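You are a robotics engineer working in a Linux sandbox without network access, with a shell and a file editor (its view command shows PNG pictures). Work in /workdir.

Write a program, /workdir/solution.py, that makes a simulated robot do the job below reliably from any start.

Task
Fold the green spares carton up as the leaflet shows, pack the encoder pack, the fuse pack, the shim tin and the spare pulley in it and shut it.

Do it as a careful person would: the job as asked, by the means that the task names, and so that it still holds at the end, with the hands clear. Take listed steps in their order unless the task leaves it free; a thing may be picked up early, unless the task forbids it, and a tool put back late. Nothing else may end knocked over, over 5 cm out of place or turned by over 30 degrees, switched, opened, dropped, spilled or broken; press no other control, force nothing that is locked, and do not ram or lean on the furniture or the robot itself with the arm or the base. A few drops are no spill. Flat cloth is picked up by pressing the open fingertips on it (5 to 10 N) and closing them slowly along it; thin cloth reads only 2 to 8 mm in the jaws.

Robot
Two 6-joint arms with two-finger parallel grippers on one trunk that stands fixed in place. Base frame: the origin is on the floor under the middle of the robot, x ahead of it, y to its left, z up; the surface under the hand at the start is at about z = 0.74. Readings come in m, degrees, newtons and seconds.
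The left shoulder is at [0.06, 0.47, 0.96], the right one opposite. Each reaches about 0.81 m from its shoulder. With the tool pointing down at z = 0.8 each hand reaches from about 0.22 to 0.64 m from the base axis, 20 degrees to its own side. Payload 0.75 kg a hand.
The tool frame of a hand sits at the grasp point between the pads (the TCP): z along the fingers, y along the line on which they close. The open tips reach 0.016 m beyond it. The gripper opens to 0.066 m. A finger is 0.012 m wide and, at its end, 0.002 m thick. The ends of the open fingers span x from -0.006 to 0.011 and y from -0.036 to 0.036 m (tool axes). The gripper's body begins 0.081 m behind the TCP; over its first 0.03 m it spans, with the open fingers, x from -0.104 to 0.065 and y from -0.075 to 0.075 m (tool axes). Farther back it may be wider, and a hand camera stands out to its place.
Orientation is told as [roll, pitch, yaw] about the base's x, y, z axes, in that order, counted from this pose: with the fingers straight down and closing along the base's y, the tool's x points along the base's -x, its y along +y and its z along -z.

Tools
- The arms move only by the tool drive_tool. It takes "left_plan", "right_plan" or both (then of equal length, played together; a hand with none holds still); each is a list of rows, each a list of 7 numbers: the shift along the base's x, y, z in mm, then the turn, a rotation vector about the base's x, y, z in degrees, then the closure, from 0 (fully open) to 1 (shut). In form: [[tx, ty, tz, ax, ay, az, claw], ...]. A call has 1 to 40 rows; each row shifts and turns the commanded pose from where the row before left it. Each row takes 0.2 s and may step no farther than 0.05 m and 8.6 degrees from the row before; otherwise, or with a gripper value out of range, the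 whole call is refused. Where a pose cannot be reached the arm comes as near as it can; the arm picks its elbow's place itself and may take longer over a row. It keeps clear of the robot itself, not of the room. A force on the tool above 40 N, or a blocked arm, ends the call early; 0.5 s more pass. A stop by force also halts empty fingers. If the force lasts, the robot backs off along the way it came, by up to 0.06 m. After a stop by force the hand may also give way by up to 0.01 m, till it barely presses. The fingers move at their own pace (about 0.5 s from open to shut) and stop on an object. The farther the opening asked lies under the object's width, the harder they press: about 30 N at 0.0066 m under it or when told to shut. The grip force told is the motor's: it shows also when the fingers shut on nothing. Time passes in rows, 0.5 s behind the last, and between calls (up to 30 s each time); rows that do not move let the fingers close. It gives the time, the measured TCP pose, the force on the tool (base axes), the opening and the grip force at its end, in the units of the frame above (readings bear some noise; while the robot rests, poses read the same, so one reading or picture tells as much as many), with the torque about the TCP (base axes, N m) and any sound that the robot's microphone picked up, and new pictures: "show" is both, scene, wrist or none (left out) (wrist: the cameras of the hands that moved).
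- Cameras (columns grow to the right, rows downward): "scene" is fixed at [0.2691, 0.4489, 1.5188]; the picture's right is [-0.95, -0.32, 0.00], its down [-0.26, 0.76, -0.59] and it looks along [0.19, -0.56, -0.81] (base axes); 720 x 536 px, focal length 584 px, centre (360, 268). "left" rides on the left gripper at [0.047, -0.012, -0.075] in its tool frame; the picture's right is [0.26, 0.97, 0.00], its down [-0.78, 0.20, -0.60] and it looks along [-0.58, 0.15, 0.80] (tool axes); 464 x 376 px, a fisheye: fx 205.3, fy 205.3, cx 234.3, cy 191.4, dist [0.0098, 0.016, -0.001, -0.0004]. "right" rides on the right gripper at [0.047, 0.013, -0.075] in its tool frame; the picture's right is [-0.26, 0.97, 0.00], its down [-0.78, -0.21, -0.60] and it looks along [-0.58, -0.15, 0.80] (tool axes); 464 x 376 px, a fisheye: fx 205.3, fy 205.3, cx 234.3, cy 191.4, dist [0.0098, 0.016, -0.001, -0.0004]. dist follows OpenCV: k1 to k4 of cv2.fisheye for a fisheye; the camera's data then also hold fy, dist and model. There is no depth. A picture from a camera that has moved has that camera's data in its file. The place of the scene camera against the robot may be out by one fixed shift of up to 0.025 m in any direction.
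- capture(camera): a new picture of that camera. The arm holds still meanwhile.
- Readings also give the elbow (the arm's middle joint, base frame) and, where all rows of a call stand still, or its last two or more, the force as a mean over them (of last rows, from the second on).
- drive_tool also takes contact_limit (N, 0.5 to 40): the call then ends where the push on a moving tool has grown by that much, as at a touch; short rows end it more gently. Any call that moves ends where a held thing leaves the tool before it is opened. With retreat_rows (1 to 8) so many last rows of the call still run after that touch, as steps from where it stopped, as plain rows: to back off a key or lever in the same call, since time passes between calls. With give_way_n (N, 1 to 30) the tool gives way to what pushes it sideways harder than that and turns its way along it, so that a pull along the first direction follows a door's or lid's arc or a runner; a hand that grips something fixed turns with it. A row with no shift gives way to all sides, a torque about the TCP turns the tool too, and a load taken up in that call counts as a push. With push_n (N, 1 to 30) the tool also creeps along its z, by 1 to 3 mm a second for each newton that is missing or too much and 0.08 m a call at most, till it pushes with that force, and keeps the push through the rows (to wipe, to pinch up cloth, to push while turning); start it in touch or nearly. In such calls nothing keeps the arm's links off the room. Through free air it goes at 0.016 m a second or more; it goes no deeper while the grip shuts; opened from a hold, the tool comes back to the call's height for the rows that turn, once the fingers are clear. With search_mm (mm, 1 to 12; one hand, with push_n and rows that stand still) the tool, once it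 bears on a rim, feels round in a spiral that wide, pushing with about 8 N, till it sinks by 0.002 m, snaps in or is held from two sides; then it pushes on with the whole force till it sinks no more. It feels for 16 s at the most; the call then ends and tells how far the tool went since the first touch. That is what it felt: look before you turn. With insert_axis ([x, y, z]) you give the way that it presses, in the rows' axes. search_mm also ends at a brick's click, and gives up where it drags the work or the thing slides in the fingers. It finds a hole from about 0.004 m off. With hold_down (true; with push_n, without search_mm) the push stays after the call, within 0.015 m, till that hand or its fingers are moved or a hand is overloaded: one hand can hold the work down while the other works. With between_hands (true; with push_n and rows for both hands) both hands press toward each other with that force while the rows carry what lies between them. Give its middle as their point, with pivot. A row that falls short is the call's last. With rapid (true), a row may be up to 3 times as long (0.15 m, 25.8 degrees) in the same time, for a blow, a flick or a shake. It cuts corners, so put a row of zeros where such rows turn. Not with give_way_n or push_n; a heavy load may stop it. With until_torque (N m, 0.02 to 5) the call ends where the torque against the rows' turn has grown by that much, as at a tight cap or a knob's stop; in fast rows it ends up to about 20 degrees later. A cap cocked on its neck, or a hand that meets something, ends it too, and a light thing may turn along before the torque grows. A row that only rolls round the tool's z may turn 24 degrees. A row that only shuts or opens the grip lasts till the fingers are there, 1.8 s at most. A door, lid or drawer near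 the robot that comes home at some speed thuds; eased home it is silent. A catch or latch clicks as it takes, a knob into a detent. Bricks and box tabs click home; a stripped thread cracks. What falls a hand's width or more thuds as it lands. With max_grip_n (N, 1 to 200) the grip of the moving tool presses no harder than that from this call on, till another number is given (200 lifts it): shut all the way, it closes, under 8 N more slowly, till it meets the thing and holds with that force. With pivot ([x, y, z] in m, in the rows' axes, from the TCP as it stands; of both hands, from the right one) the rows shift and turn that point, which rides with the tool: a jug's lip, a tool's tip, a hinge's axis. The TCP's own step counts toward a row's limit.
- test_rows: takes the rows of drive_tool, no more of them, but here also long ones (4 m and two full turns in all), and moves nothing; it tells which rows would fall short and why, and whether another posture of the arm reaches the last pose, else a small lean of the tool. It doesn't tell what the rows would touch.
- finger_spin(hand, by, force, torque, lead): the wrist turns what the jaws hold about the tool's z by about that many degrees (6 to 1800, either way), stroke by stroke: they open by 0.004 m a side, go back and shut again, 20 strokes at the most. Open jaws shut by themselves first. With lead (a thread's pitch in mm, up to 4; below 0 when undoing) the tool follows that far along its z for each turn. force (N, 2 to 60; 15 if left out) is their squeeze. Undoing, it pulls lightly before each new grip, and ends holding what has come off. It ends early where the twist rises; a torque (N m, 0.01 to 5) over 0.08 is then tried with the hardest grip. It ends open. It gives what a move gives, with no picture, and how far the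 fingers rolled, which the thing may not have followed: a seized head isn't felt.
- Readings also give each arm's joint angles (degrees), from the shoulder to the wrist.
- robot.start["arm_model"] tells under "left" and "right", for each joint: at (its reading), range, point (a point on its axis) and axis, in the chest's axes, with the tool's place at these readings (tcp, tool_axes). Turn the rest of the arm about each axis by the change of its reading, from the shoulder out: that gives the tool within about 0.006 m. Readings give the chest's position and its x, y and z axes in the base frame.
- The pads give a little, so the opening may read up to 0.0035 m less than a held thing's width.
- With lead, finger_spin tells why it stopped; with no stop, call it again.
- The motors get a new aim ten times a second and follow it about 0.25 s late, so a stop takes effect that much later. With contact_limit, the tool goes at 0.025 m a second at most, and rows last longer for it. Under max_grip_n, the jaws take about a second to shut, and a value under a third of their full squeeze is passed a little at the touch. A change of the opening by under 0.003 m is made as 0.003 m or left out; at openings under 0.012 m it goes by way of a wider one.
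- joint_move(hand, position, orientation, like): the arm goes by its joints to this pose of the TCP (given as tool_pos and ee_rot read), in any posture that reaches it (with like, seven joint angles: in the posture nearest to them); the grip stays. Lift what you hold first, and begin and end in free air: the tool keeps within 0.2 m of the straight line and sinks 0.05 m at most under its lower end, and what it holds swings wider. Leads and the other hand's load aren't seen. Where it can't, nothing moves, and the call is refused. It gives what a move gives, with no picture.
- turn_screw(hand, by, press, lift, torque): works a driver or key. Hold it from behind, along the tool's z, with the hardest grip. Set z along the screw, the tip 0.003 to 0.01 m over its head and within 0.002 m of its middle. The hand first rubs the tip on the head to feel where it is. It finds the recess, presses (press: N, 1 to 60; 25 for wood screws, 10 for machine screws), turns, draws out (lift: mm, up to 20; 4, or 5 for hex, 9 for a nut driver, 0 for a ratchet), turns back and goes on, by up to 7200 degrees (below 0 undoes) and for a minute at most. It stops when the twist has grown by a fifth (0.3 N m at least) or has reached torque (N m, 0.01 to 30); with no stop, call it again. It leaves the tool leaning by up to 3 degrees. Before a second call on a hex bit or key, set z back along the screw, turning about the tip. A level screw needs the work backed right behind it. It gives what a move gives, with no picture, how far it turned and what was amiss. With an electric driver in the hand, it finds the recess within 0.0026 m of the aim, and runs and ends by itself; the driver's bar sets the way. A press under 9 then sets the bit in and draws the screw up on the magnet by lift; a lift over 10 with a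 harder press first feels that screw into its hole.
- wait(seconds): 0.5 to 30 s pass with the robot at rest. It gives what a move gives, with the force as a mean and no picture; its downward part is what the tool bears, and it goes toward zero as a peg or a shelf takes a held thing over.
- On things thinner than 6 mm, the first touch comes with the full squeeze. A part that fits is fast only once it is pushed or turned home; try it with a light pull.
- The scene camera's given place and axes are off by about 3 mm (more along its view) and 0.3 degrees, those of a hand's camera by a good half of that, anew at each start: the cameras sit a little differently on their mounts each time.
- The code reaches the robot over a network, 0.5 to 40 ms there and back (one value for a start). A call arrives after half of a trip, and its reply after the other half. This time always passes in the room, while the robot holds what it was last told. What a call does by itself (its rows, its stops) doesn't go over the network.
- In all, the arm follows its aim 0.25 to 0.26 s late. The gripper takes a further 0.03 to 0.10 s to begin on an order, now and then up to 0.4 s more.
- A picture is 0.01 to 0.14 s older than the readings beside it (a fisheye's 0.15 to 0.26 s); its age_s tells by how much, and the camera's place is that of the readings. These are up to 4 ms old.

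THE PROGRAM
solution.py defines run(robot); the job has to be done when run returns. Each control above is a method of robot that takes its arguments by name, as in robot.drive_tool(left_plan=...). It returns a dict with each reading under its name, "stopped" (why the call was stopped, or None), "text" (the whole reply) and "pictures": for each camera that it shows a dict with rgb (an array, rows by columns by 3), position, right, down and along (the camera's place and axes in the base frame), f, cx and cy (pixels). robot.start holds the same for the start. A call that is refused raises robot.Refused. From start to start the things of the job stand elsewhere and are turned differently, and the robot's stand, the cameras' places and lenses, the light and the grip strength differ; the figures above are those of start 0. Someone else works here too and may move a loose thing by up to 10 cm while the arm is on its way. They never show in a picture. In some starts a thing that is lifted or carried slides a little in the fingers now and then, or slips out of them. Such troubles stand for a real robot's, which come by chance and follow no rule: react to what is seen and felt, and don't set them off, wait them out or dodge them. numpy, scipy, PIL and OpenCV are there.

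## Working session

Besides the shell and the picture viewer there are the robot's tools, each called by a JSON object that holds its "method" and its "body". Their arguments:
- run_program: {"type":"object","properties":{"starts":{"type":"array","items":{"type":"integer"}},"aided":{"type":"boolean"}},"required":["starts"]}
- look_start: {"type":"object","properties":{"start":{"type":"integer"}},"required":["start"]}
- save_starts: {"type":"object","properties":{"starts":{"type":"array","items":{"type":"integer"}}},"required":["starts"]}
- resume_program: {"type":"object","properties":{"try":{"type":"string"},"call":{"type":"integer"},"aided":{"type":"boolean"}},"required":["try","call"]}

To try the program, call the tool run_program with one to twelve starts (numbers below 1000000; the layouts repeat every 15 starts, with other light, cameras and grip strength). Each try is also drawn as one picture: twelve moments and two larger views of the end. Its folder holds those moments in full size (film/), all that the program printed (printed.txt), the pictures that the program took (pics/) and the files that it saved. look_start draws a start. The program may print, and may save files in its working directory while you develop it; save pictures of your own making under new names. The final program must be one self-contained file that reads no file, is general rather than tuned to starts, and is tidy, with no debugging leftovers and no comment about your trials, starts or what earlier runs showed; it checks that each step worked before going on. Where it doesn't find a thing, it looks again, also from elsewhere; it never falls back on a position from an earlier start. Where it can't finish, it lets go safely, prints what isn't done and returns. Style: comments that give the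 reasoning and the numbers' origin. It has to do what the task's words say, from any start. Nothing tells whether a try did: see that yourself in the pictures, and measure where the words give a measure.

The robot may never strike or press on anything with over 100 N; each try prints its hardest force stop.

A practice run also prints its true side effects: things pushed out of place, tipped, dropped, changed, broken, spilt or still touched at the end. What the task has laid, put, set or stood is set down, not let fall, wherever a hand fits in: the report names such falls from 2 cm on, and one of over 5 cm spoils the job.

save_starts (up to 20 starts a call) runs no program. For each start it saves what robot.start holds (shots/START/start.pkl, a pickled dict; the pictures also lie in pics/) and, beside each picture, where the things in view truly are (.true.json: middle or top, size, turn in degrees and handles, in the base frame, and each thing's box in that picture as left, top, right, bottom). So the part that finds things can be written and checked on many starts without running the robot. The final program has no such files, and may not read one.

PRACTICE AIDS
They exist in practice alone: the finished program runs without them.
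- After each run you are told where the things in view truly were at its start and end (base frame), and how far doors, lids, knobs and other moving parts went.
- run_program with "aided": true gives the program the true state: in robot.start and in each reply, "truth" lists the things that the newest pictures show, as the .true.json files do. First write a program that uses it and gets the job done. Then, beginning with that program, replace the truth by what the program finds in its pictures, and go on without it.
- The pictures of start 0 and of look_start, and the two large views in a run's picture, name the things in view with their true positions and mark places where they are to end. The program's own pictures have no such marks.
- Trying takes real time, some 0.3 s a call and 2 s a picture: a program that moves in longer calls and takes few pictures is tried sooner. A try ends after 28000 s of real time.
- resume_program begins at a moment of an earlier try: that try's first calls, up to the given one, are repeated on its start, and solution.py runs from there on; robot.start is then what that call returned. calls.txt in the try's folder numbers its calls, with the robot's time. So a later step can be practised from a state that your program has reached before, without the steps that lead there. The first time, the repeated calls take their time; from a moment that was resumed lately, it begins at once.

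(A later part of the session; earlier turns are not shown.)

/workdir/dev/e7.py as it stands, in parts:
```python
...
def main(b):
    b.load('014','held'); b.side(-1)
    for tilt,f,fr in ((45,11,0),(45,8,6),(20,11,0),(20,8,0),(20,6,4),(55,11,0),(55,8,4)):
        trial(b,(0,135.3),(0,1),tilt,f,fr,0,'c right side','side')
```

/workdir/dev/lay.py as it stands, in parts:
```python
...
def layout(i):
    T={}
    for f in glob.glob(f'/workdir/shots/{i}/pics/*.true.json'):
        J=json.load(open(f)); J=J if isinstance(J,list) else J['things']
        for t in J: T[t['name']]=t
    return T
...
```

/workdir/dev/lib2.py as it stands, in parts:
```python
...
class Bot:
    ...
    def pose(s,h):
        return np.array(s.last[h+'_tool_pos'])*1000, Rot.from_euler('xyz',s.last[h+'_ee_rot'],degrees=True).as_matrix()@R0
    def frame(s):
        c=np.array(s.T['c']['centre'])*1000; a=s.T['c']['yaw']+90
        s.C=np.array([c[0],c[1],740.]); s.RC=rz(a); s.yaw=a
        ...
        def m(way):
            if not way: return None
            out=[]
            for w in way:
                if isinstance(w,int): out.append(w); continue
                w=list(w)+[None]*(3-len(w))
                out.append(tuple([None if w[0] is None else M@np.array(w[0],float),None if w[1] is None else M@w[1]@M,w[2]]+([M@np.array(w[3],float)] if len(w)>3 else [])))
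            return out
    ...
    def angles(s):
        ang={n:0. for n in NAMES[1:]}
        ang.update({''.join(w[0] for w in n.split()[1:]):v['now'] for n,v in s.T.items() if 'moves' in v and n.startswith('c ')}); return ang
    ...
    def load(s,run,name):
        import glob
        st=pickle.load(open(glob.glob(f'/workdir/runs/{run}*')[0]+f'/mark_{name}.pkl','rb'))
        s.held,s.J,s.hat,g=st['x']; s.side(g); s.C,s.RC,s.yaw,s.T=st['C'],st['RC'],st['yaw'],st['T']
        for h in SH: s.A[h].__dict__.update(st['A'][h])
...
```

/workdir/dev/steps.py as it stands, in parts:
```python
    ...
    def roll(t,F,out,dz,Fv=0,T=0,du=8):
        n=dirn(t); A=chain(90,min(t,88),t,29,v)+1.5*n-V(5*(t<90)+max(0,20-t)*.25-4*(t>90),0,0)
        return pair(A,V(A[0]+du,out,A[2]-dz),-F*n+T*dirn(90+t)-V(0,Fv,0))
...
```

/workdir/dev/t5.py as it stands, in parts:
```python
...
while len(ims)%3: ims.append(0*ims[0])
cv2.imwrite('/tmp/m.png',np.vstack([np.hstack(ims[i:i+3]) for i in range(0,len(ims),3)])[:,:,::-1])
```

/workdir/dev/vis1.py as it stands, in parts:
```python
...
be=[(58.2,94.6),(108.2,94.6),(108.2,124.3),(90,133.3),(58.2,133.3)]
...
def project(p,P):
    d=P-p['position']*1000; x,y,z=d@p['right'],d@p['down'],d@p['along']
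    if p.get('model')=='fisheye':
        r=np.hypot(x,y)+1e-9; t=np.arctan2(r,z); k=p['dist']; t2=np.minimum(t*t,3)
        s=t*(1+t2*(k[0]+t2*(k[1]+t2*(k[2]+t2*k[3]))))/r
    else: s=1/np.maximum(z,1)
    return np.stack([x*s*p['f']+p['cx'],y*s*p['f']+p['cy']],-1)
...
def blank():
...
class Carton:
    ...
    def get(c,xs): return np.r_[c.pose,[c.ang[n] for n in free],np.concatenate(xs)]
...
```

```bash
cd /workdir; cat dev/lay.py; python3 dev/lay.py; python3 - <<'E'
import json,pickle
t=json.load(open('shots/4/pics/000_scene.true.json')) if __import__('os').path.exists('shots/4/pics/000_scene.true.json') else None
import glob; print(glob.glob('shots/4/**',recursive=True))
s=pickle.load(open('shots/4/start.pkl','rb')); print(s.keys()); print({k:v for k,v in s['pictures']['left'].items() if k!='rgb'})
E
```

```text
import json,glob,numpy as np
def layout(i):
    T={}
    for f in glob.glob(f'/workdir/shots/{i}/pics/*.true.json'):
        J=json.load(open(f)); J=J if isinstance(J,list) else J['things']
        for t in J: T[t['name']]=t
    return T
if __name__=='__main__':
  for i in range(15):
    T=layout(i); c=T['green spares carton']; C=np.array(c['centre'][:2])*1000; a=np.radians(c['yaw']+90); R=np.array([[np.cos(a),-np.sin(a)],[np.sin(a),np.cos(a)]])
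    s=f"{i:2d} c {C[0]:.0f} {C[1]:4.0f} {c['yaw']+90:3.0f} |"
    for n in ('encoder pack','spare pulley','fuse pack','shim tin','yellow tray','red tray'):
        if n in T: p=np.array(T[n]['centre'][:2])*1000; q=R.T@(p-C); s+=f" {n[:3]} "+(f"({p[0]:.0f},{p[1]:.0f})" if 'tray' not in n else '')+f"[{q[0]:.0f},{q[1]:.0f}]"
    print(s)
 0 c 386   16  -6 | enc (357,216)[-50,196] spa (477,218)[69,210] fus (584,-201)[220,-195] shi (363,-150)[-6,-167]
 1 c 362   58  -5 | enc (614,195)[239,158] spa (265,320)[-119,253] fus (483,-164)[140,-211] shi (281,-130)[-64,-194]
 2 c 370  -52   4 | enc (397,135)[40,185] spa (280,263)[-68,321] fus (460,-243)[76,-197] shi (376,-342)[-14,-290]
 3 c 353   15  -2 | enc (292,222)[-68,205] spa (528,197)[169,188] fus (490,-204)[145,-214] shi (343,-160)[-4,-175]
 4 c 369   91 -30 | enc (635,189)[181,218] spa (293,294)[-167,138] fus (323,-188)[100,-265] shi (294,-60)[11,-168] yel [-133,303]
 5 c 387   55 -20 | enc (444,228)[-6,182] spa (584,209)[132,212] fus (524,-185)[211,-179] shi (347,-206)[52,-259] yel [-74,255]
 6 c 389  121   2 | enc (413,320)[31,198] spa (489,302)[106,177] fus (472,-77)[76,-201] shi (308,-143)[-90,-261]
 7 c 378  119   0 | enc (292,309)[-86,190] spa (551,320)[173,201] fus (341,-165)[-37,-284] shi (561,-67)[183,-186] yel [27,301]
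 8 c 360   66   2 | enc (380,245)[26,178] spa (497,239)[143,168] fus (467,-102)[101,-172] shi (394,-142)[27,-209] yel [56,302]
 9 c 354   25   4 | enc (384,191)[42,164] spa (567,194)[224,154] fus (431,-191)[62,-221] shi (293,-195)[-76,-215]
10 c 355   50   5 | enc (324,261)[-12,213] spa (477,261)[140,200] fus (270,-176)[-104,-218] shi (411,-112)[42,-166]
11 c 357   89  -8 | enc (456,271)[73,194] spa (311,277)[-72,180] fus (310,-125)[-17,-218] shi (336,-244)[26,-333] yel [8,285]
12 c 402  104  21 | enc (380,312)[54,202] spa (304,338)[-8,254] fus (536,-42)[73,-184] shi (340,-104)[-132,-172]
13 c 401   -5   0 | enc (282,165)[-119,170] spa (508,212)[107,217] fus (343,-231)[-58,-226] shi (512,-162)[111,-157] yel [4,325]
14 c 374   15  -4 | enc (345,214)[-43,196] spa (634,177)[248,180] fus (414,-170)[53,-182] shi (313,-155)[-49,-174] yel [10,306]
['shots/4/', 'shots/4/start.pkl', 'shots/4/pics', 'shots/4/pics/000_scene.png', 'shots/4/pics/000_left.json', 'shots/4/pics/000_left.png', 'shots/4/pics/000_scene.json', 'shots/4/pics/000_scene.true.json', 'shots/4/pics/000_right.true.json', 'shots/4/pics/000_right.png', 'shots/4/pics/000_left.true.json', 'shots/4/pics/000_right.json']
dict_keys(['stopped', 'text', 't', 'left_tool_pos', 'left_ee_rot', 'left_force', 'left_moment', 'left_width', 'left_gripper_force', 'left_joint angles', 'left_elbow', 'right_tool_pos', 'right_ee_rot', 'right_force', 'right_moment', 'right_width', 'right_gripper_force', 'right_joint angles', 'right_elbow', 'chest position', 'chest axes', 'pictures', 'arm_model'])
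{'position': array([0.367 , 0.2381, 1.0922]), 'right': array([-0.2545,  0.967 ,  0.0131]), 'down': array([0.784 , 0.1984, 0.5882]), 'along': array([ 0.5662,  0.1599, -0.8086]), 'f': 205.3, 'cx': 234.3, 'cy': 191.4, 'fy': 205.3, 'dist': array([ 0.0098,  0.016 , -0.001 , -0.0004]), 'model': 'fisheye', 'age_s': 0.201}
```

```bash
cd /workdir; cat > dev/t7.py <<'E'
import sys,pickle,numpy as np,cv2
sys.path.insert(0,'dev'); from vis1 import *
from lay import layout
ims=[]
X,Y=np.meshgrid(np.arange(800,160,-2.),np.arange(500,-500,-2.),indexing='ij'); P=np.stack([X,Y,0*X+745],-1)
for i in range(15):
    s=pickle.load(open(f'shots/{i}/start.pkl','rb')); p=s['pictures']['scene']; a=project(p,P)
    im=cv2.remap(p['rgb'],a[...,0].astype('f4'),a[...,1].astype('f4'),cv2.INTER_LINEAR); im=(255*(im/255.)**.75).astype('u1')
    cv2.rectangle(im,((500-135)//2,(800-648)//2),((500+135)//2,(800-239)//2),(255,0,255),1); cv2.putText(im,str(i),(5,20),0,.7,(255,0,0),2); ims.append(im)
    T=layout(i); print(i,s['chest position'],[ (n[:12],np.round(np.array(t['centre'])*1000).astype(int).tolist()) for n,t in T.items() if not n.startswith('green') and n not in('encoder pack','spare pulley','fuse pack','shim tin') and 'centre' in t] if i in(0,4,8,13) else '')
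cv2.imwrite('/tmp/m.png',np.vstack([np.hstack(ims[i:i+3]) for i in range(0,15,3)])[:,:,::-1])
print({k:v for k,v in layout(13).items() if k in('yellow tray','encoder pack','shim tin','spare pulley','fuse pack')})
E
python3 dev/t7.py
```

```text
0 [-0.0001, -0.0001, 0.96] []
1 [-0.0001, 0.0001, 0.96] 
2 [0.0, 0.0, 0.9601] 
3 [-0.0, 0.0, 0.96] 
4 [0.0001, -0.0, 0.96] [('yellow tray', [405, 420, 752])]
5 [-0.0001, -0.0002, 0.96] 
6 [-0.0001, -0.0002, 0.9602] 
7 [0.0001, -0.0001, 0.9599] 
8 [-0.0001, 0.0001, 0.9601] [('yellow tray', [405, 370, 752])]
9 [-0.0001, -0.0001, 0.9599] 
10 [-0.0, 0.0001, 0.96] 
11 [-0.0001, -0.0001, 0.9599] 
12 [-0.0001, 0.0001, 0.9597] 
13 [-0.0002, 0.0, 0.9601] [('yellow tray', [405, 320, 752])]
14 [-0.0001, 0.0002, 0.9599] 
{'encoder pack': {'name': 'encoder pack', 'centre': [0.282, 0.165, 0.749], 'size': [0.054, 0.038, 0.018], 'yaw': -58.0, 'tilt': 0, 'foot_top_z': [0.74, 0.758], 'box': [236, 45, 279, 82]}, 'fuse pack': {'name': 'fuse pack', 'centre': [0.343, -0.231, 0.749], 'size': [0.05, 0.034, 0.018], 'yaw': -85.0, 'tilt': 0, 'foot_top_z': [0.74, 0.758], 'box': [19, 55, 59, 96]}, 'shim tin': {'name': 'shim tin', 'centre': [0.512, -0.162, 0.749], 'size': [0.04, 0.04, 0.018], 'yaw': 178.0, 'tilt': 0, 'foot_top_z': [0.74, 0.758]}, 'spare pulley': {'name': 'spare pulley', 'centre': [0.508, 0.212, 0.748], 'size': [0.039, 0.039, 0.017], 'yaw': -80.0, 'tilt': 0, 'foot_top_z': [0.74, 0.757], 'box': [236, 176, 256, 198]}, 'yellow tray': {'name': 'yellow tray', 'centre': [0.405, 0.32, 0.752], 'size': [0.16, 0.1, 0.025], 'yaw': -180.0, 'tilt': 0, 'foot_top_z': [0.74, 0.765], 'box': [276, 107, 360, 193]}}
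```

View /tmp/m.png

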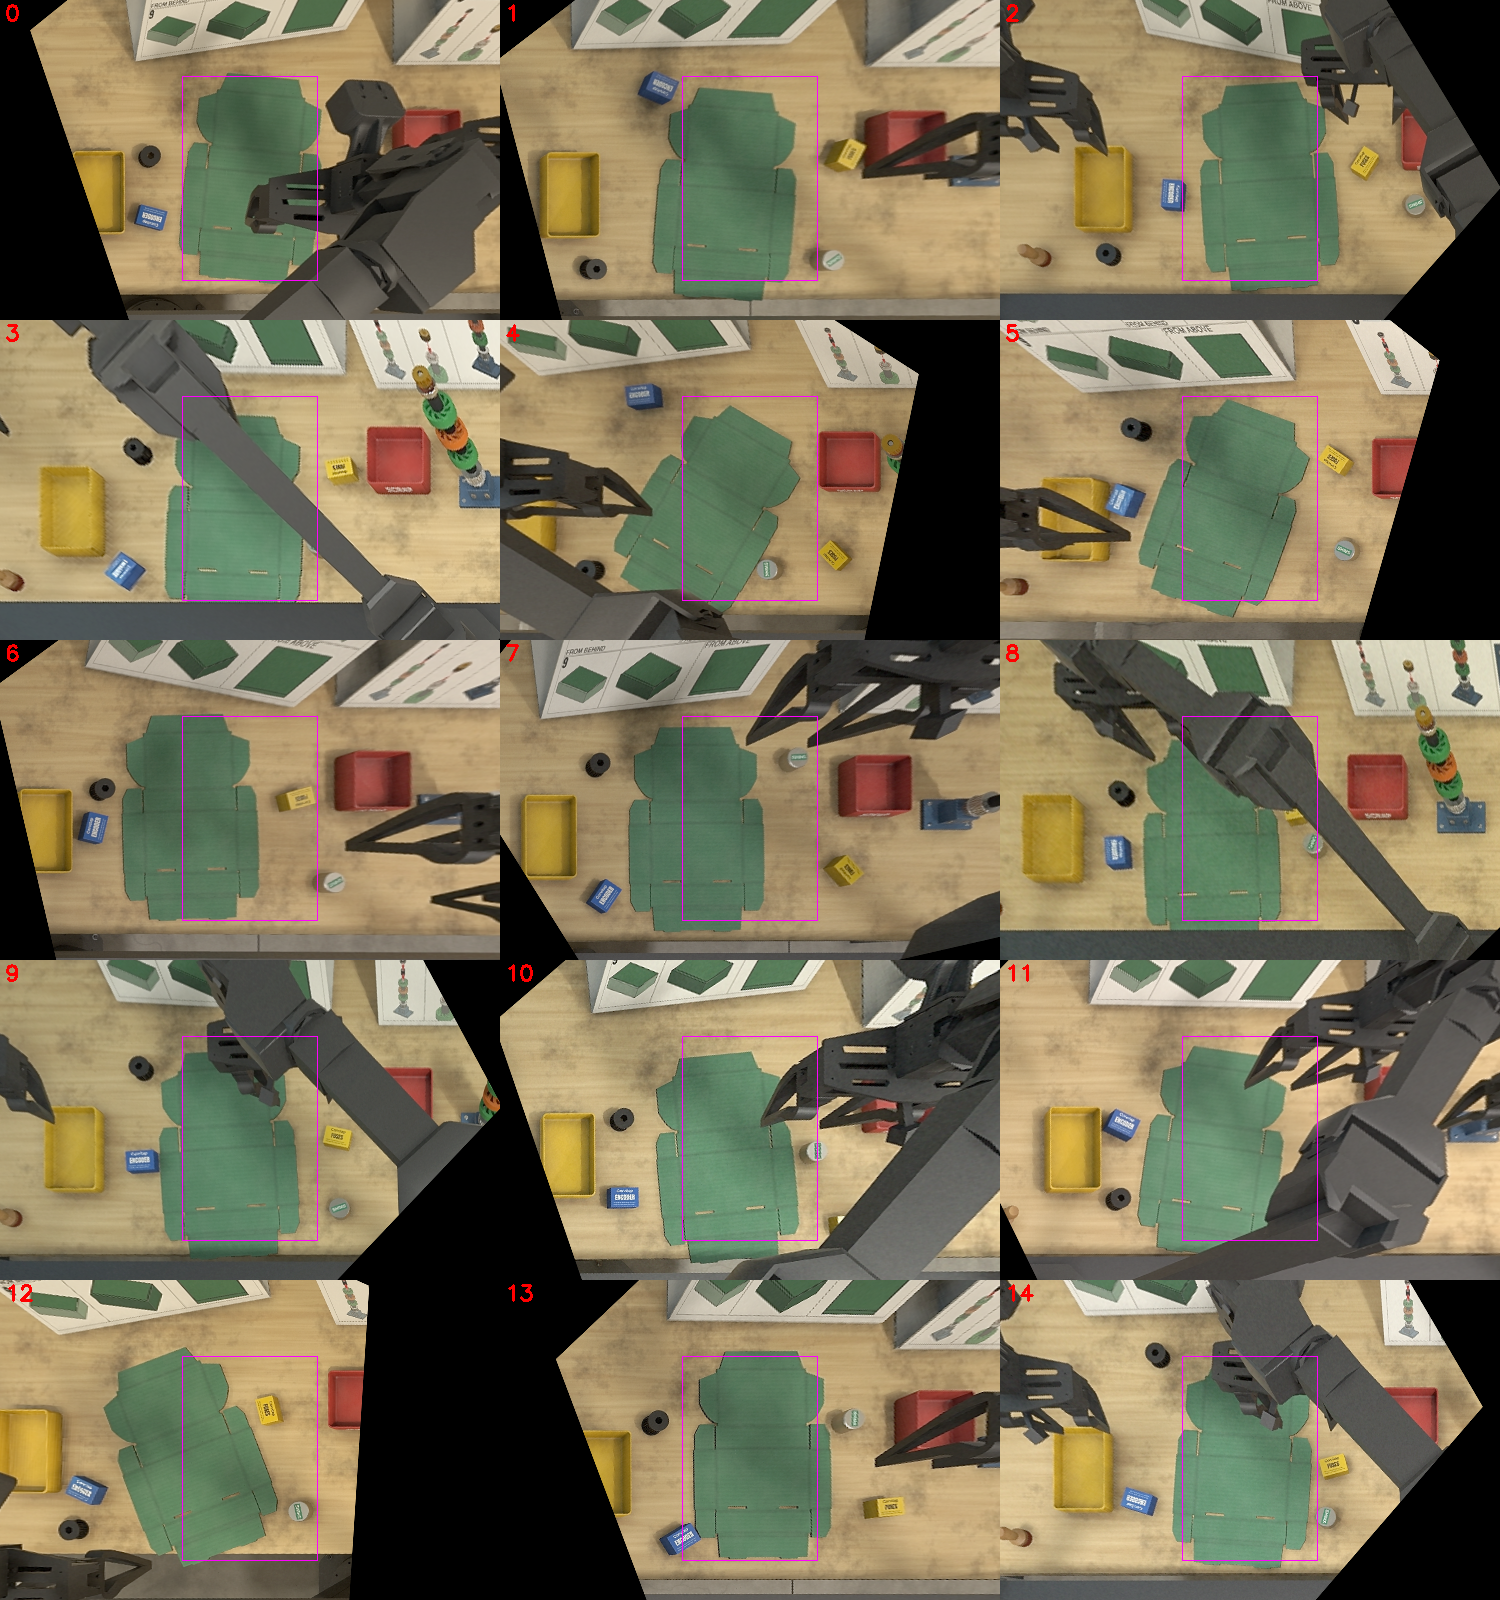

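```bash
cd /workdir; cat > dev/t8.py <<'E'
import sys,pickle,numpy as np,cv2
sys.path.insert(0,'dev'); from vis1 import *
from scipy.spatial.transform import Rotation as Rot
R0=np.diag([-1.,1,-1]); ims=[]
for i,h in ((0,'left'),(1,'left'),(2,'right'),(7,'right')):
    s=pickle.load(open(f'shots/{i}/start.pkl','rb')); p=s['pictures'][h]
    T=np.array(s[h+'_tool_pos'])*1000; R=Rot.from_euler('xyz',s[h+'_ee_rot'],degrees=True).as_matrix()@R0
    print(R.T@(p['position']*1000-T),R.T@p['along'],p['f'],p['cx'],p['cy'],s[h+'_width'])
    im=cv2.resize((255*(p['rgb']/255.)**.6).astype('u1'),None,fx=2,fy=2,interpolation=cv2.INTER_CUBIC)
    for g in(1,-1):
        for P in [(x,g*(33+y),16-d) for d in (0,10,20,30,40) for x in (-5-.275*d,7+.275*d) for y in (.07*d,2+.424*d)]:
            a=project(p,T+R@np.array(P)); cv2.circle(im,tuple(np.round((a+.5)*2-.5).astype(int).tolist()),2,(255,0,0),-1)
    ims.append(im[250:])
cv2.imwrite('/tmp/m.png',np.vstack([np.hstack(ims[:2]),np.hstack(ims[2:])])[:,:,::-1])
E
python3 dev/t8.py
```

```text
[ 47.3383299  -11.85827496 -75.64029242] [-0.57722652  0.15170379  0.80240654] 205.3 234.3 191.4 0.066
[ 47.04835707 -12.9003203  -75.82693343] [-0.57516223  0.15577682  0.80311096] 205.3 234.3 191.4 0.0659
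[ 47.38774084  12.89652178 -76.34220159] [-0.57638193 -0.15247804  0.80287934] 205.3 234.3 191.4 0.0659
[ 46.92671967  11.98473611 -75.78745992] [-0.57716875 -0.15139044  0.80249186] 205.3 234.3 191.4 0.0659
```

View /tmp/m.png

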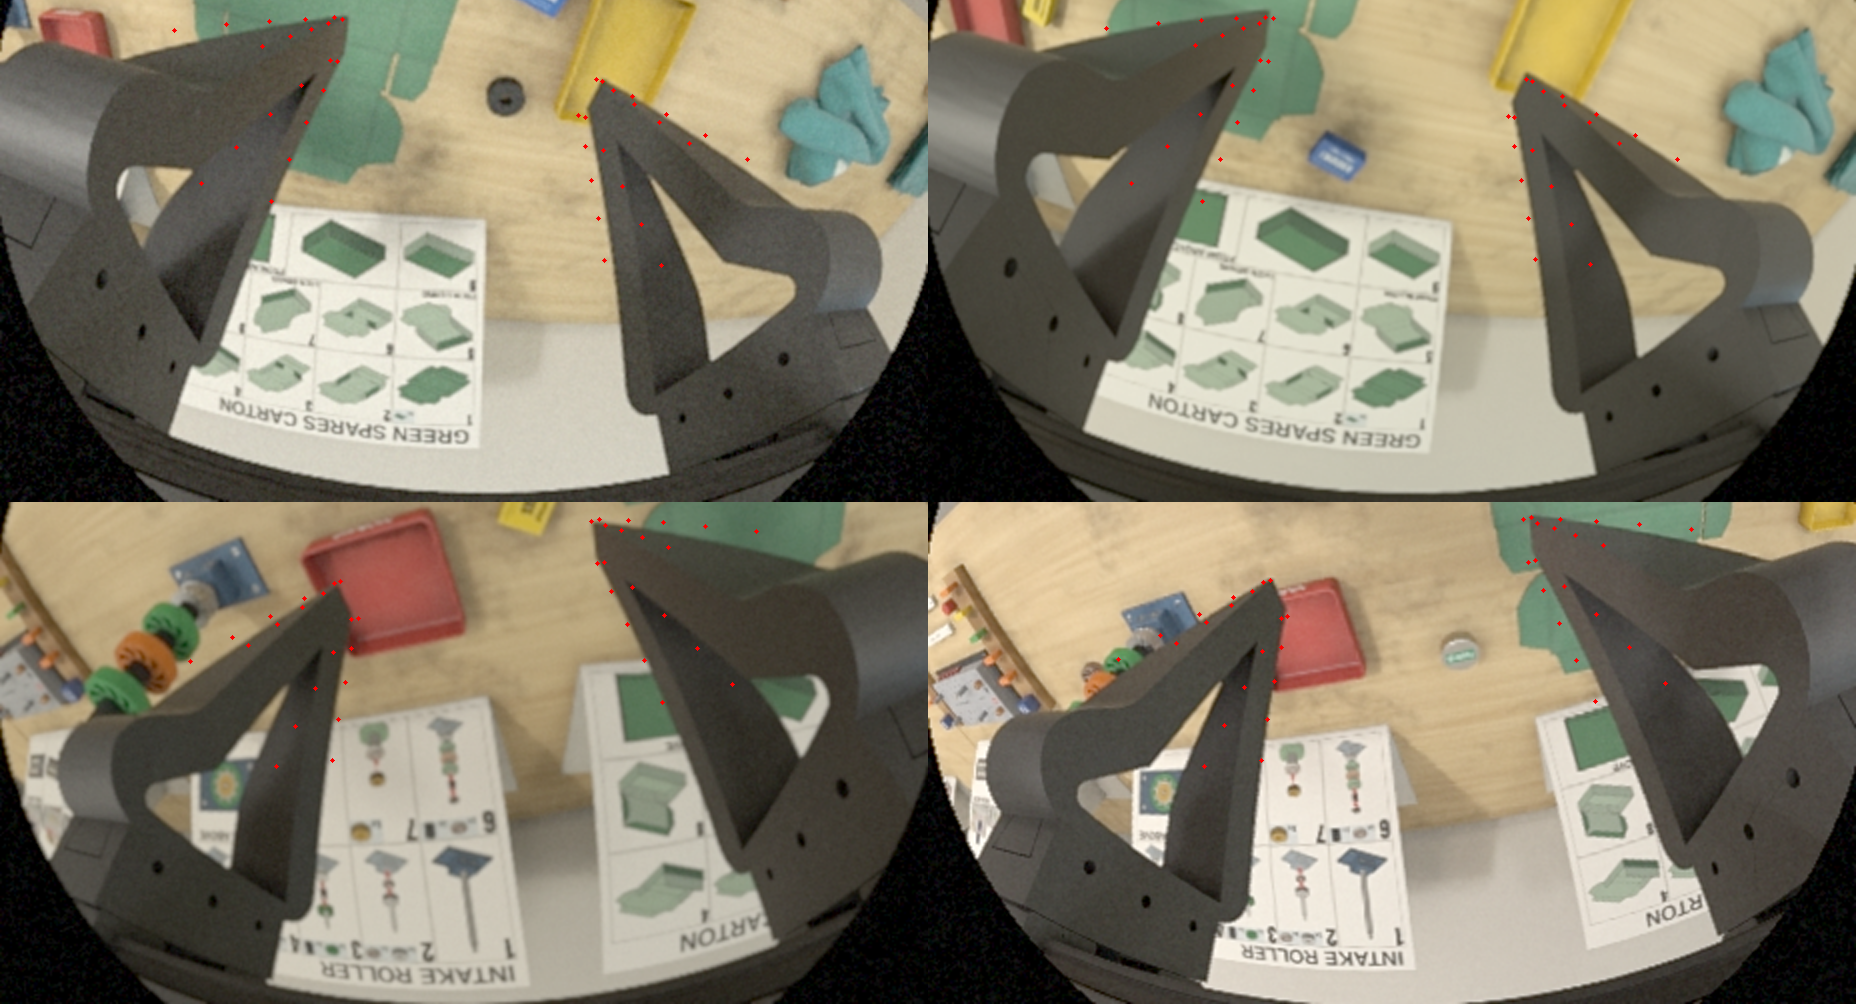

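```bash
cd /workdir; mkdir -p src; cat > src/a_model.py <<'E'
"""Folds the green spares carton up, packs the four spares in it and shuts it.

Units are mm, degrees and newtons. Work on the carton is planned in its own frame: the
origin is on the table under the middle of the base, u points to the lid, v to the left
and z up. Whatever is done on both sides is written for the left and mirrored.

The arms are soft, their readings are some mm off and their force readings are mostly
friction. So a hand looks at the carton before it touches it, from the attitude it will
work in, and forces are set through the joints' stiffness instead of being read.
"""
from collections import namedtuple

import cv2
import numpy as np
from scipy.spatial.transform import Rotation

TABLE = 740.  # height of the table top, from the task
CARD = 3.     # thickness of the card


class Trouble(Exception):
    """A step has not worked; the text says what was seen or felt."""


# ---------------------------------------------------------------- geometry

def V(*a):
    return np.array(a, float)


def sind(a):
    return np.sin(np.radians(a))


def cosd(a):
    return np.cos(np.radians(a))


def norm(a):
    return np.linalg.norm(a, axis=-1)


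def turn(vector):
    """Rotation matrix of a rotation vector."""
    v = np.radians(np.array(vector, float))
    a = np.sqrt(v @ v)
    if a < 1e-12:
        return np.eye(3)
    x, y, z = v / a
    K = np.array([[0, -z, y], [z, 0, -x], [-y, x, 0]])
    return np.eye(3) + np.sin(a) * K + (1 - np.cos(a)) * K @ K


def rotvec(R):
    return np.degrees(Rotation.from_matrix(R).as_rotvec())


def rx(a):
    return turn((a, 0, 0))


def ry(a):
    return turn((0, a, 0))


def rz(a):
    return turn((0, 0, a))


def wrap(a, period=360):
    return (a + period / 2) % period - period / 2


UP = V(0, 0, 1)


# ---------------------------------------------------------------- the carton

def mirrored(outline):
    return [(u, -v) for u, v in outline][::-1]


def symmetric(half):
    return half + mirrored(half)


# The blank's outline and creases, measured in wrist pictures of it lying flat.
SIDE = [(-58.2, 91.5), (58.2, 91.5), (58.2, 135.3), (-58.2, 135.3)]
FRONT_EAR = [(-58.2, 94.6), (-58.2, 133.3), (-95, 133.3), (-114.2, 124.3), (-114.2, 94.6)]
BACK_EAR = [(58.2, 94.6), (108.2, 94.6), (108.2, 124.3), (90, 133.3), (58.2, 133.3)]
WING = [(110.5, 87.3), (210.9, 87.3), (197.3, 123.5), (149.5, 123.5), (135, 116.2),
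        (122, 107.3), (114, 98.3)]
INNER = [(-152.8, 32), (-156.1, 34), (-156.1, 68), (-152.8, 70), (-152.8, 87.7), (-111.4, 89.3)]

# Every crease is at 0 degrees in the flat blank and at 90 in the shut carton.
Panel = namedtuple('Panel', 'parent hinge axis outline')
PANELS = {
    'base': Panel(None, None, None, symmetric([(-61.5, 91.5), (61.5, 91.5)])),
    'left side': Panel('base', (0, 91.5), (1, 0), SIDE),
    'right side': Panel('base', (0, -91.5), (-1, 0), mirrored(SIDE)),
    'left front ear': Panel('left side', (-58.2, 0), (0, 1), FRONT_EAR),
    'right front ear': Panel('right side', (-58.2, 0), (0, 1), mirrored(FRONT_EAR)),
    'left back ear': Panel('left side', (58.2, 0), (0, -1), BACK_EAR),
    'right back ear': Panel('right side', (58.2, 0), (0, -1), mirrored(BACK_EAR)),
    'front wall': Panel('base', (-61.5, 0), (0, 1), symmetric([(-104.5, 93), (-61.5, 93)])),
    'wall top': Panel('front wall', (-104.5, 0), (0, 1),
                      symmetric([(-111.4, 89.3), (-104.5, 89.3)])),
    'inner wall': Panel('wall top', (-111.4, 0), (0, 1), symmetric(INNER)),
    'back wall': Panel('base', (61.5, 0), (0, -1), symmetric([(61.5, 91.8), (104.8, 91.8)])),
    'lid': Panel('back wall', (104.8, 0), (0, -1), symmetric([(104.8, 88.7), (218, 88.7)])),
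    'left wing': Panel('lid', (0, 87.3), (1, 0), WING),
    'right wing': Panel('lid', (0, -87.3), (-1, 0), mirrored(WING)),
    'tuck': Panel('lid', (218, 0), (0, -1), symmetric([(218, 83.2), (252.8, 72)])),
}
NAMES = list(PANELS)
CREASES = NAMES[1:]


def placed(angles):
    """Rotation and shift that take each panel from the flat blank to its folded place."""
    out = {'base': (np.eye(3), np.zeros(3))}
    for name in CREASES:
        panel = PANELS[name]
        R, t = out[panel.parent]
        hinge = V(*panel.hinge, CARD / 2)
        Q = turn(V(*panel.axis, 0) * angles.get(name, 0))
        out[name] = R @ Q, t + R @ (hinge - Q @ hinge)
    return out


def family(name):
    """Indices of a panel and of all that hang on it."""
    return [NAMES.index(name)] + [i for n in CREASES if PANELS[n].parent == name
                                  for i in family(n)]


def draw_blank():
    """Map of the flat blank in half millimetres, holding each panel's index."""
    labels = np.full((600, 900), -1, 'i2')
    for i in reversed(range(len(NAMES))):
        mask = np.zeros(labels.shape, 'u1')
        corners = (np.array(PANELS[NAMES[i]].outline) + [180, 150]) * 32
        cv2.fillPoly(mask, [np.round(corners).astype('i4')], 1, shift=4)
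        labels[mask > 0] = i
    return labels


LABELS = draw_blank()


def panel_at(uv):
    k = np.round((uv + [180, 150]) * 2).clip(0, [899, 599]).astype(int)
    return LABELS[k[..., 1], k[..., 0]]


def cut_edges():
    """Points every 3 mm on the blank's cut edges, their outward normals and their panels."""
    found = []
    for i, name in enumerate(NAMES):
        a = np.array(PANELS[name].outline, float)
        b = np.roll(a, -1, 0)
        sense = np.sign(np.sum(a[:, 0] * b[:, 1] - a[:, 1] * b[:, 0]))
        for A, B in zip(a, b):
            along = (B - A) / norm(B - A)
            out = V(along[1], -along[0]) * sense
            found += [(*(A + along * s), *out, 0, i) for s in np.arange(2.5, norm(B - A) - 2, 3)
                      if panel_at(A + along * s + 0.9 * out) < 0]
    for v in np.r_[35:68:3, -35:-68:-3]:  # the two slots in the base
        found += [(-57.7, v, 1, 0, 0, 0), (-53, v, -1, 0, 0, 0)]
    found = np.array(found)
    return found[:, :2], found[:, 2:5], found[:, 5].astype(int)


EDGE_AT, EDGE_OUT, EDGE_PANEL = cut_edges()


class Carton:
    """Where the carton stands (x, y, yaw) and how far each crease is folded."""

    def __init__(self, pose, angles=None):
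        self.pose = np.array(pose, float)
        self.angles = dict(angles or dict.fromkeys(CREASES, 0.))

    def copy(self):
        return Carton(self.pose, self.angles)

    def panels(self):
        """All panels' rotations and shifts in the base frame."""
        R, t = (np.array(a) for a in zip(*placed(self.angles).values()))
        Q = rz(self.pose[2])
        return Q @ R, t @ Q.T + V(*self.pose[:2], TABLE)

E
cat > src/b_vision.py <<'E'

# ---------------------------------------------------------------- seeing the carton

def project(cam, points):
    """Pixels of base-frame points in a wrist camera (OpenCV's fisheye model)."""
    x, y, z = np.moveaxis((points - cam['at']) @ cam['axes'], -1, 0)
    r = np.hypot(x, y) + 1e-9
    t = np.arctan2(r, z)
    t2, k = np.minimum(t * t, 3), cam['dist']
    s = t * (1 + t2 * (k[0] + t2 * (k[1] + t2 * (k[2] + t2 * k[3])))) / r
    return np.stack([x * s * cam['f'] + cam['cx'], y * s * cam['fy'] + cam['cy']], -1)


def sample(image, pixels):
    """An image's values at any array of pixels; 0 outside it."""
    flat = pixels.reshape(-1, 2).astype('f4')
    grid = np.resize(flat, (len(flat) // 1000 + 1, 1000, 2))
    out = cv2.remap(image, grid, None, cv2.INTER_LINEAR)
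    return out.reshape(-1, *image.shape[2:])[:len(flat)].reshape(*pixels.shape[:-1], *image.shape[2:])


def square(size):
    return np.ones((size, size), 'u1')


class View:
    """A wrist picture. `fix` is the shift and turn (about the TCP) from where the hand is
    read to where it truly is; `trust` is how far off that may be."""

    def __init__(self, picture, tcp, mount=0, fix=(0,) * 6, trust=(5, 5, 5, 3, 3, 3)):
        self.picture, self.tcp, self.mount = picture, tcp, mount
        self.guess, self.fix, self.trust = V(*fix), V(*fix), V(*trust)
        self.rgb = cv2.GaussianBlur(picture['rgb'].astype('f4'), (0, 0), 0.8)
        r, g, b = cv2.split(self.rgb)
        self.bright = r + g + b
        # The table has more red than green and the card more green than red, in any light.
        self.contrast = g - r
        green = self.contrast / (self.bright + 30)
        level = np.median(green[green > 0.06]) if (green > 0.06).sum() > 200 else 0.15
        self.green = green / np.float32(level)
        # The arms are dark and colourless; what they cover tells nothing.
        self.warm = (r - b) / (self.bright + 30)
        self.dark = ((self.green < 0.35) & (self.warm < 0.13)
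                     & (self.bright < 0.55 * np.percentile(self.bright, 80))).astype('u1')
        covered = cv2.dilate(cv2.morphologyEx(self.dark, cv2.MORPH_OPEN, square(5)), square(7))
        self.free = np.pad(1 - covered[3:-3, 3:-3], 3).astype('f4')

    def camera(self):
        p, R = self.picture, turn(self.fix[3:])
        at = self.tcp + self.fix[:3] + R @ (p['position'] * 1000 + self.mount - self.tcp)
        return dict(p, at=at, axes=R @ np.c_[p['right'], p['down'], p['along']])


def cast(R, t, eye, points):
    """How far along each ray from the eye to a point (1 = at it) the first panel lies."""
    nearest = np.full(len(points), np.inf)
    for i in range(len(NAMES)):
        e, d = R[i].T @ (eye - t[i]), (points - eye) @ R[i]
        for face in (0, CARD):
            s = (face - e[2]) / (d[:, 2] + 1e-9)
            hit = (s > 0) & (s < nearest) & (panel_at(e[:2] + s[:, None] * d[:, :2]) == i)
            nearest[hit] = s[hit]
    return nearest


Edges = namedtuple('Edges', 'flat panel pixel normal weight')


def visible_edges(carton, view, panels=range(len(NAMES))):
    """The edge points that should show in a view as green against something else."""
    (R, t), cam = carton.panels(), view.camera()
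    eye, k = cam['at'], np.isin(EDGE_PANEL, panels)
    i = EDGE_PANEL[k]
    upper = (np.sum(R[:, :, 2] * (eye - t), 1) > CARD / 2)[i]  # the face turned to the eye
    flat = np.c_[EDGE_AT[k], CARD * upper]
    P = np.einsum('nij,nj->ni', R[i], flat) + t[i]
    out = np.einsum('nij,nj->ni', R[i], EDGE_OUT[k])
    face = R[i][:, :, 2] * np.where(upper, 1, -1)[:, None]
    along, pixel = np.cross(out, face), project(cam, P)
    tangent = project(cam, P + along) - pixel
    length = norm(tangent) + 1e-9
    normal = tangent[:, ::-1] * [1, -1] / length[:, None]
    breadth = np.sum((pixel - project(cam, P - out)) * normal, 1)
    normal *= np.sign(breadth)[:, None]
    cut_shows = np.sum((project(cam, P - CARD * face) - pixel) * normal, 1) > 1  # it is brown
    distance = norm(P - eye)
    scale = distance / cam['f']
    past = np.cross(along, P - eye)
    past *= (np.sign(np.sum(past * out, 1)) / norm(past) * (1.5 * scale + 0.5))[:, None]
    ok = (((1 - cast(R, t, eye, P - 1.2 * out)) * distance < 2) & (abs(breadth) * scale > 0.12)
          & (np.isinf(cast(R, t, eye, P + past)) | cut_shows) & (sample(view.free, pixel) > 0.99))
    return Edges(flat[ok], i[ok], pixel[ok], normal[ok], np.minimum(1.5 * length[ok], 1))


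def profile(view, edges, reach):
    """Across each edge point, every half pixel: how surely (0 to 1) and how sharply the
    green ends there, and the offsets."""
    offsets = np.arange(-reach - 2, reach + 2.01, 0.5)
    line = edges.pixel[:, None] + edges.normal[:, None] * offsets[:, None]
    green, contrast = sample(view.green, line), sample(view.contrast, line)
    drop = green[:, :-8] - green[:, 8:]
    ok = (green[:, :-8] > 0.5) & (sample(view.free, line)[:, 4:-4] > 0.99)
    sharp = (contrast[:, 2:-6] - contrast[:, 6:-2]) * ok * (drop > 0.3)
    return np.clip(1.5 * drop, 0, 1) * ok, sharp, offsets[4:-4]


def support(carton, view, panels=range(len(NAMES))):
    """Weight of the edge points that should show, and of those that do."""
    edges = visible_edges(carton, view, panels)
    return edges.weight.sum(), edges.weight @ profile(view, edges, 2)[0].max(1)


def peaks(values, offsets):
    """Place of each row's highest value, between the samples, and that value."""
    k = values.argmax(1).clip(1, len(offsets) - 2)
    a, b, c = (values[np.arange(len(k)), k + j] for j in (-1, 0, 1))
    inside = values.argmax(1) == k
    step = np.clip(0.5 * (a - c) / np.minimum(a - 2 * b + c, -1e-3), -0.5, 0.5)
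    return offsets[k] + step * (offsets[1] - offsets[0]), b * inside


def solve(misses, x, guess, trust, weight, reach):
    """Robust least squares on misses(x), in pixels, with a prior on x."""
    r = misses(x)
    J = np.stack([(r - misses(x + 0.01 * d)) / 0.01 for d in np.eye(len(x))], 1)
    for power in (1, 1, 2, 2):
        w = weight / (1 + (r / (0.3 * reach)) ** 2) ** power / (2 * max(1, reach / 4) ** 2)
        H = J.T @ (J * w[:, None]) + np.diag(trust ** -2.)
        x = x + np.linalg.solve(H, J.T @ (w * r) - (x - guess) / trust ** 2)
        r = misses(x)
    return x


def fit(carton, view, guess, pose_trust, angle_trust, reaches, leave_out=()):
    """Moves the carton's pose, the given creases and the view's fix till the edges match."""
    names = list(angle_trust)
    panels = [i for i in range(len(NAMES)) if i not in leave_out]
    x = np.r_[carton.pose, view.fix, [carton.angles[n] for n in names]]
    x0 = np.r_[guess.pose, view.guess, [guess.angles[n] for n in names]]
    trust = np.r_[pose_trust, view.trust, list(angle_trust.values())]
    for reach in reaches:
        edges = visible_edges(carton, view, panels)
        _, sharp, offsets = profile(view, edges, reach)
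        shift, height = peaks(sharp * np.exp(-0.5 * (offsets / (reach + 1)) ** 2 * (reach > 4)), offsets)
        found = edges.pixel + edges.normal * shift[:, None]

        def misses(x):
            carton.pose, view.fix = x[:3], x[3:9]
            carton.angles.update(zip(names, x[9:]))
            R, t = carton.panels()
            P = np.einsum('nij,nj->ni', R[edges.panel], edges.flat) + t[edges.panel]
            return np.sum((found - project(view.camera(), P)) * edges.normal, 1)

        x = solve(misses, x, x0, trust, edges.weight * (height > 4), reach)


def scan(carton, view, name, low, high):
    """Sets a crease to the angle between low and high that the picture bears out best.
    Returns how many edge points more speak for it than against it."""
    trial, scores = carton.copy(), []
    for angle in np.arange(low, high + 0.1, 3):
        trial.angles[name] = angle
        expected, seen = support(trial, view, family(name))
        scores.append((seen - 0.4 * expected, angle))
    score, angle = max(scores)
    if score > 2:
        carton.angles[name] = angle
    return score


def search(carton, views, spans):
    """Coarse search for the carton within spans (x, y, yaw) of its pose: seen from where
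    the cameras are, its panels have to be green and a band of table round it must not be."""
    folded = placed(carton.angles)
    grid = np.mgrid[-176:260:14, -147:148:14].reshape(2, -1).T.astype(float)
    on = np.array([folded[NAMES[i]][0] @ V(*p, CARD) + folded[NAMES[i]][1]
                   for p, i in zip(grid, panel_at(grid)) if i >= 0])
    gap = norm(grid[:, None] - on[:, :2]).min(1)
    off = np.c_[grid, 0 * gap][(gap > 12) & (gap < 32)]
    points, sign = np.r_[on, off], np.r_[np.ones(len(on)), -np.ones(len(off))]
    images = [(cv2.GaussianBlur((2 * v.green.clip(0, 1) - 1) * v.free, (0, 0), 2), v.camera())
              for v in views]
    for steps in ((12, 12, 6), (3, 3, 2)):
        xs, ys, yaws = (c + np.arange(-s, s + 1, d) for c, s, d in zip(carton.pose, spans, steps))
        places = np.stack(np.meshgrid(xs, ys, [TABLE]), -1).reshape(-1, 1, 3)
        scores = np.array([sum(sample(image, project(cam, places + points @ rz(yaw).T)) @ sign
                               for image, cam in images) for yaw in yaws])
        i, j = np.unravel_index(scores.argmax(), scores.shape)
        carton.pose, spans = V(*places[j, 0, :2], yaws[i]), steps


def finger_edges(width):
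    """Points on the fingers' outline near the tips, each with its edge's direction and a
    way out of the finger, in tool axes. Measured in wrist pictures, like the blank."""
    rows = []
    for g in (1, -1):
        flip = V(1, g, 1)
        for tip, along, out, span in FINGER_LINES:
            rows += [((V(*tip) + V(0, width / 2, 0) + s * V(*along)) * flip, V(*along) * flip, V(*out) * flip)
                     for s in span]
    return (np.array(a) for a in zip(*rows))


FINGER_LINES = [
    ((-5, 0, 16), (-0.2, 0.07, -1), (-1, 0, 0), np.arange(3, 36, 2.)),
    ((7, 2, 16), (0.275, 0.424, -1), (1, 1, 0), np.arange(3, 36, 2.)),
    ((-3, 0, 16), (1, 0, 0), (0, 0, 1), np.arange(0, 8, 1.)),
]


def mount_error(view, R, width):
    """How far (tool axes) a wrist camera sits from its given place, by its own fingertips."""
    cam = view.camera()
    at, along, out = (a @ R.T for a in finger_edges(width))
    at, x = at + view.tcp, np.zeros(3)
    for reach in (10, 6, 3, 2):
        pixel = project(cam, at - R @ x)
        normal = (project(cam, at - R @ x + along) - pixel)[:, ::-1] * [1, -1]
        normal *= (np.sign(np.sum((project(cam, at - R @ x + out) - pixel) * normal, 1)) / norm(normal))[:, None]
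        offsets = np.arange(-reach - 1, reach + 1.01, 0.5)
        bright = sample(view.bright, pixel[:, None] + normal[:, None] * offsets[:, None])
        shift, height = peaks(bright[:, 4:] - bright[:, :-4], offsets[2:-2])
        found = pixel + normal * shift[:, None]
        x = solve(lambda x: np.sum((found - project(cam, at - R @ x)) * normal, 1),
                  x, np.zeros(3), np.full(3, 2.), height > 25, reach)
    return x

E
cat > dev/t9.py <<'E'
import pickle,numpy as np,time
exec(open('src/a_model.py').read()+open('src/b_vision.py').read())
np.set_printoptions(precision=2,suppress=True,linewidth=200)
R0=np.diag([-1.,1,-1]); D=[]
for i in range(15):
  for h in('left','right'):
    s=pickle.load(open(f'shots/{i}/start.pkl','rb')); p=s['pictures'][h]
    T=np.array(s[h+'_tool_pos'])*1000; R=Rotation.from_euler('xyz',s[h+'_ee_rot'],degrees=True).as_matrix()@R0
    D.append((View(p,T),R,s[h+'_width']*1000))
def lines(z): return [((z[0],0,16),(z[1],.07,-1),(-1,0,0),np.arange(3,36,2.)),((z[2],2,16),(z[3],z[4],-1),(1,1,0),np.arange(3,36,2.)),((-3,0,z[5]),(1,0,0),(0,0,1),np.arange(0,8,1.))]
z=V(-5,-.2,7,.275,.424,16)
for it in range(5):
    FINGER_LINES=lines(z); X=np.array([mount_error(*d) for d in D]); obs=[]
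    for (v,R,w),x in zip(D,X):
        cam=v.camera(); at,al,out=(a@R.T for a in finger_edges(w)); at=at+v.tcp-R@x; pix=project(cam,at); n=(project(cam,at+al)-pix)[:,::-1]*[1,-1]; n*=(np.sign(((project(cam,at+out)-pix)*n).sum(1))/norm(n))[:,None]
        o=np.arange(-6,6.01,.5); b=sample(v.bright,pix[:,None]+n[:,None]*o[:,None]); sh,ht=peaks(b[:,4:]-b[:,:-4],o[2:-2]); obs.append((pix+n*sh[:,None],n,ht>25,sh))
    print(z,'mean',X.mean(0),'sd',X.std(0),'res',np.median(abs(np.concatenate([o[3][o[2]] for o in obs]))))
    def res(y):
        global FINGER_LINES
        FINGER_LINES=lines(y[:6]); r=[]; at=next(finger_edges(66))
        for (v,R,w),x,(f,n,ok,_) in zip(D,y[6:].reshape(-1,3),obs): r.append((((f-project(v.camera(),v.tcp+(at-x)@R.T))*n).sum(1))*ok)
        return np.r_[np.concatenate(r),y[6:].reshape(-1,3).mean(0)*30,y[6:]/8]
    from scipy.optimize import least_squares
    if it<4: z=least_squares(res,np.r_[z,X.ravel()],loss='soft_l1',f_scale=.4,max_nfev=6).x[:6]
print(X[:12].T); S=np.array([o[3] for o in obs]); print(np.median(S[0::2],0).round(1)); print(np.median(S[1::2],0).round(1))
E
python3 dev/t9.py
```

```text
[-5.   -0.2   7.    0.28  0.42 16.  ] mean [-0.54  0.21  0.66] sd [1.39 1.   1.4 ] res 0.819509282708168
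[-5.   -0.2   7.    0.28  0.42 16.  ] mean [-0.54  0.21  0.66] sd [1.39 1.   1.4 ] res 0.819509282708168
[-5.   -0.2   7.    0.28  0.42 16.  ] mean [-0.54  0.21  0.66] sd [1.39 1.   1.4 ] res 0.819509282708168
[-5.   -0.2   7.    0.28  0.42 16.  ] mean [-0.54  0.21  0.66] sd [1.39 1.   1.4 ] res 0.819509282708168
[-5.   -0.2   7.    0.28  0.42 16.  ] mean [-0.54  0.21  0.66] sd [1.39 1.   1.4 ] res 0.819509282708168
[[ 0.25  3.01 -1.1   0.37 -1.15  0.61 -2.11 -1.98 -2.44 -1.52  0.63 -1.19]
 [-1.22  0.6   1.13  0.27  1.97  0.14 -0.79  0.09  0.86  0.5   0.64  0.2 ]
 [ 0.18 -0.46  0.19  2.6  -0.94  1.71  1.69 -0.47  2.02  1.15 -0.82  2.12]]
[-2.8 -2.5 -2.4 -2.2 -1.9 -1.8 -1.5 -1.3 -1.  -0.8 -0.5 -0.3  0.1  0.2  0.5  0.8  1.1  1.   0.8  0.7  0.4  0.1 -0.1 -0.3 -0.6 -1.  -1.4 -1.6 -1.9 -2.4 -2.6 -3.  -3.3 -3.7 -1.5 -0.2 -0.   0.1  0.
 -0.  -0.  -0.  -1.5 -1.3 -1.4 -1.1 -1.  -1.  -0.7 -0.8 -0.7 -0.4 -0.3 -0.1 -0.1 -0.   0.1  0.3  0.4  1.4  1.2  0.8  0.5  0.1  0.  -0.2 -0.8 -1.1 -1.5 -1.9 -2.2 -2.6 -3.1 -3.6 -4.  -4.6 -0.3  0.2
  0.5  0.4  0.4  0.2  0.4  0.4]
[-1.4 -1.3 -1.1 -1.  -1.  -0.9 -0.9 -0.8 -0.6 -0.7 -0.4 -0.4 -0.3 -0.1 -0.   0.1  0.3  1.2  1.   0.7  0.4  0.1 -0.2 -0.5 -0.8 -1.1 -1.6 -1.9 -2.3 -2.7 -3.2 -3.5 -4.1 -4.5 -0.4  0.3  0.4  0.5  0.5
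  0.5  0.5  0.4 -3.1 -2.7 -2.6 -2.1 -2.2 -1.9 -1.6 -1.4 -1.1 -1.  -0.8 -0.3 -0.1  0.2  0.4  0.5  0.9  0.9  0.8  0.6  0.5  0.2 -0.  -0.4 -0.5 -0.7 -1.  -1.5 -1.7 -2.1 -2.3 -2.8 -3.2 -3.4 -1.7 -0.6
 -0.2 -0.1 -0.1 -0.2 -0.2 -0.1]
```

```bash
cd /workdir; python3 - <<'E'
s=open('dev/t9.py').read()
a=s.index("    from scipy.optimize"); b=s.index("print(X[:12].T)")
s=s[:a]+'''    y=np.r_[z,X.ravel()]; r=res(y); J=np.stack([(res(y+1e-3*d)-r)/1e-3 for d in np.eye(len(y))],1); d=0*y
    for k in range(5):
        w=1/(1+((r+J@d)/(3 if k==0 else .7))**2); w[-93:]=1; d=-np.linalg.solve(J.T@(J*w[:,None]),J.T@(w*r))
    z=(y+d)[:6]
'''+s[b:]
s=s.replace("print(z,","print(z.round(3).tolist(),")
open('dev/t9.py','w').write(s)
E
python3 dev/t9.py
```

```text
[-5.0, -0.2, 7.0, 0.275, 0.424, 16.0] mean [-0.54  0.21  0.66] sd [1.39 1.   1.4 ] res 0.819509282708168
[-1.699, -0.298, 8.173, 0.206, 0.411, 15.418] mean [-0.08  0.22  0.09] sd [1.47 1.02 1.64] res 0.16019269824028015
[-1.448, -0.305, 8.206, 0.206, 0.413, 15.355] mean [-0.    0.22 -0.01] sd [1.48 1.02 1.65] res 0.15076391398906708
[-1.439, -0.305, 8.207, 0.206, 0.413, 15.352] mean [-0.    0.22 -0.01] sd [1.47 1.02 1.64] res 0.15243219584226608
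[-1.437, -0.305, 8.208, 0.206, 0.412, 15.351] mean [-0.    0.22 -0.01] sd [1.47 1.02 1.64] res 0.15339376032352448
[[ 0.83  3.61 -0.62  0.99 -0.58  1.15 -1.7  -1.55 -1.96 -1.02  1.2  -0.76]
 [-1.28  0.74  1.04  0.4   1.92  0.28 -0.81  0.24  0.85  0.58  0.57  0.24]
 [-0.67 -1.35 -0.24  2.95 -1.74  1.08  1.11 -1.37  1.47  0.77 -1.49  1.58]]
[-0.1 -0.1 -0.1 -0.1 -0.1 -0.1 -0.1 -0.  -0.   0.   0.   0.1  0.1  0.1  0.2  0.1  0.2 -0.2 -0.1 -0.1 -0.   0.1 -0.   0.  -0.   0.  -0.  -0.1 -0.   0.   0.   0.   0.1 -0.  -2.  -0.7 -0.   0.1  0.
  0.1  0.  -0.   0.2  0.2  0.1  0.1  0.1  0.1  0.1  0.  -0.  -0.1 -0.1 -0.1 -0.2 -0.2 -0.2 -0.3 -0.4  0.1  0.1  0.   0.  -0.   0.1  0.1  0.   0.   0.  -0.   0.   0.   0.   0.  -0.  -0.1 -0.9 -0.2
  0.3  0.3  0.3  0.2  0.2  0.3]
[ 0.2  0.3  0.2  0.1  0.1  0.1 -0.  -0.1 -0.1 -0.1 -0.2 -0.3 -0.2 -0.2 -0.4 -0.5 -0.4  0.   0.1  0.  -0.   0.  -0.1 -0.   0.   0.  -0.1  0.  -0.  -0.1 -0.  -0.  -0.  -0.  -0.9 -0.1  0.3  0.4  0.4
  0.4  0.4  0.3 -0.2 -0.2 -0.1 -0.2 -0.1 -0.1 -0.1  0.   0.   0.2  0.1  0.2  0.1  0.1  0.2  0.1  0.2 -0.3 -0.2  0.   0.   0.1  0.2 -0.   0.1 -0.  -0.  -0.1  0.1  0.  -0.   0.  -0.   0.1 -2.2 -1.
 -0.3 -0.  -0.  -0.  -0.   0. ]
```

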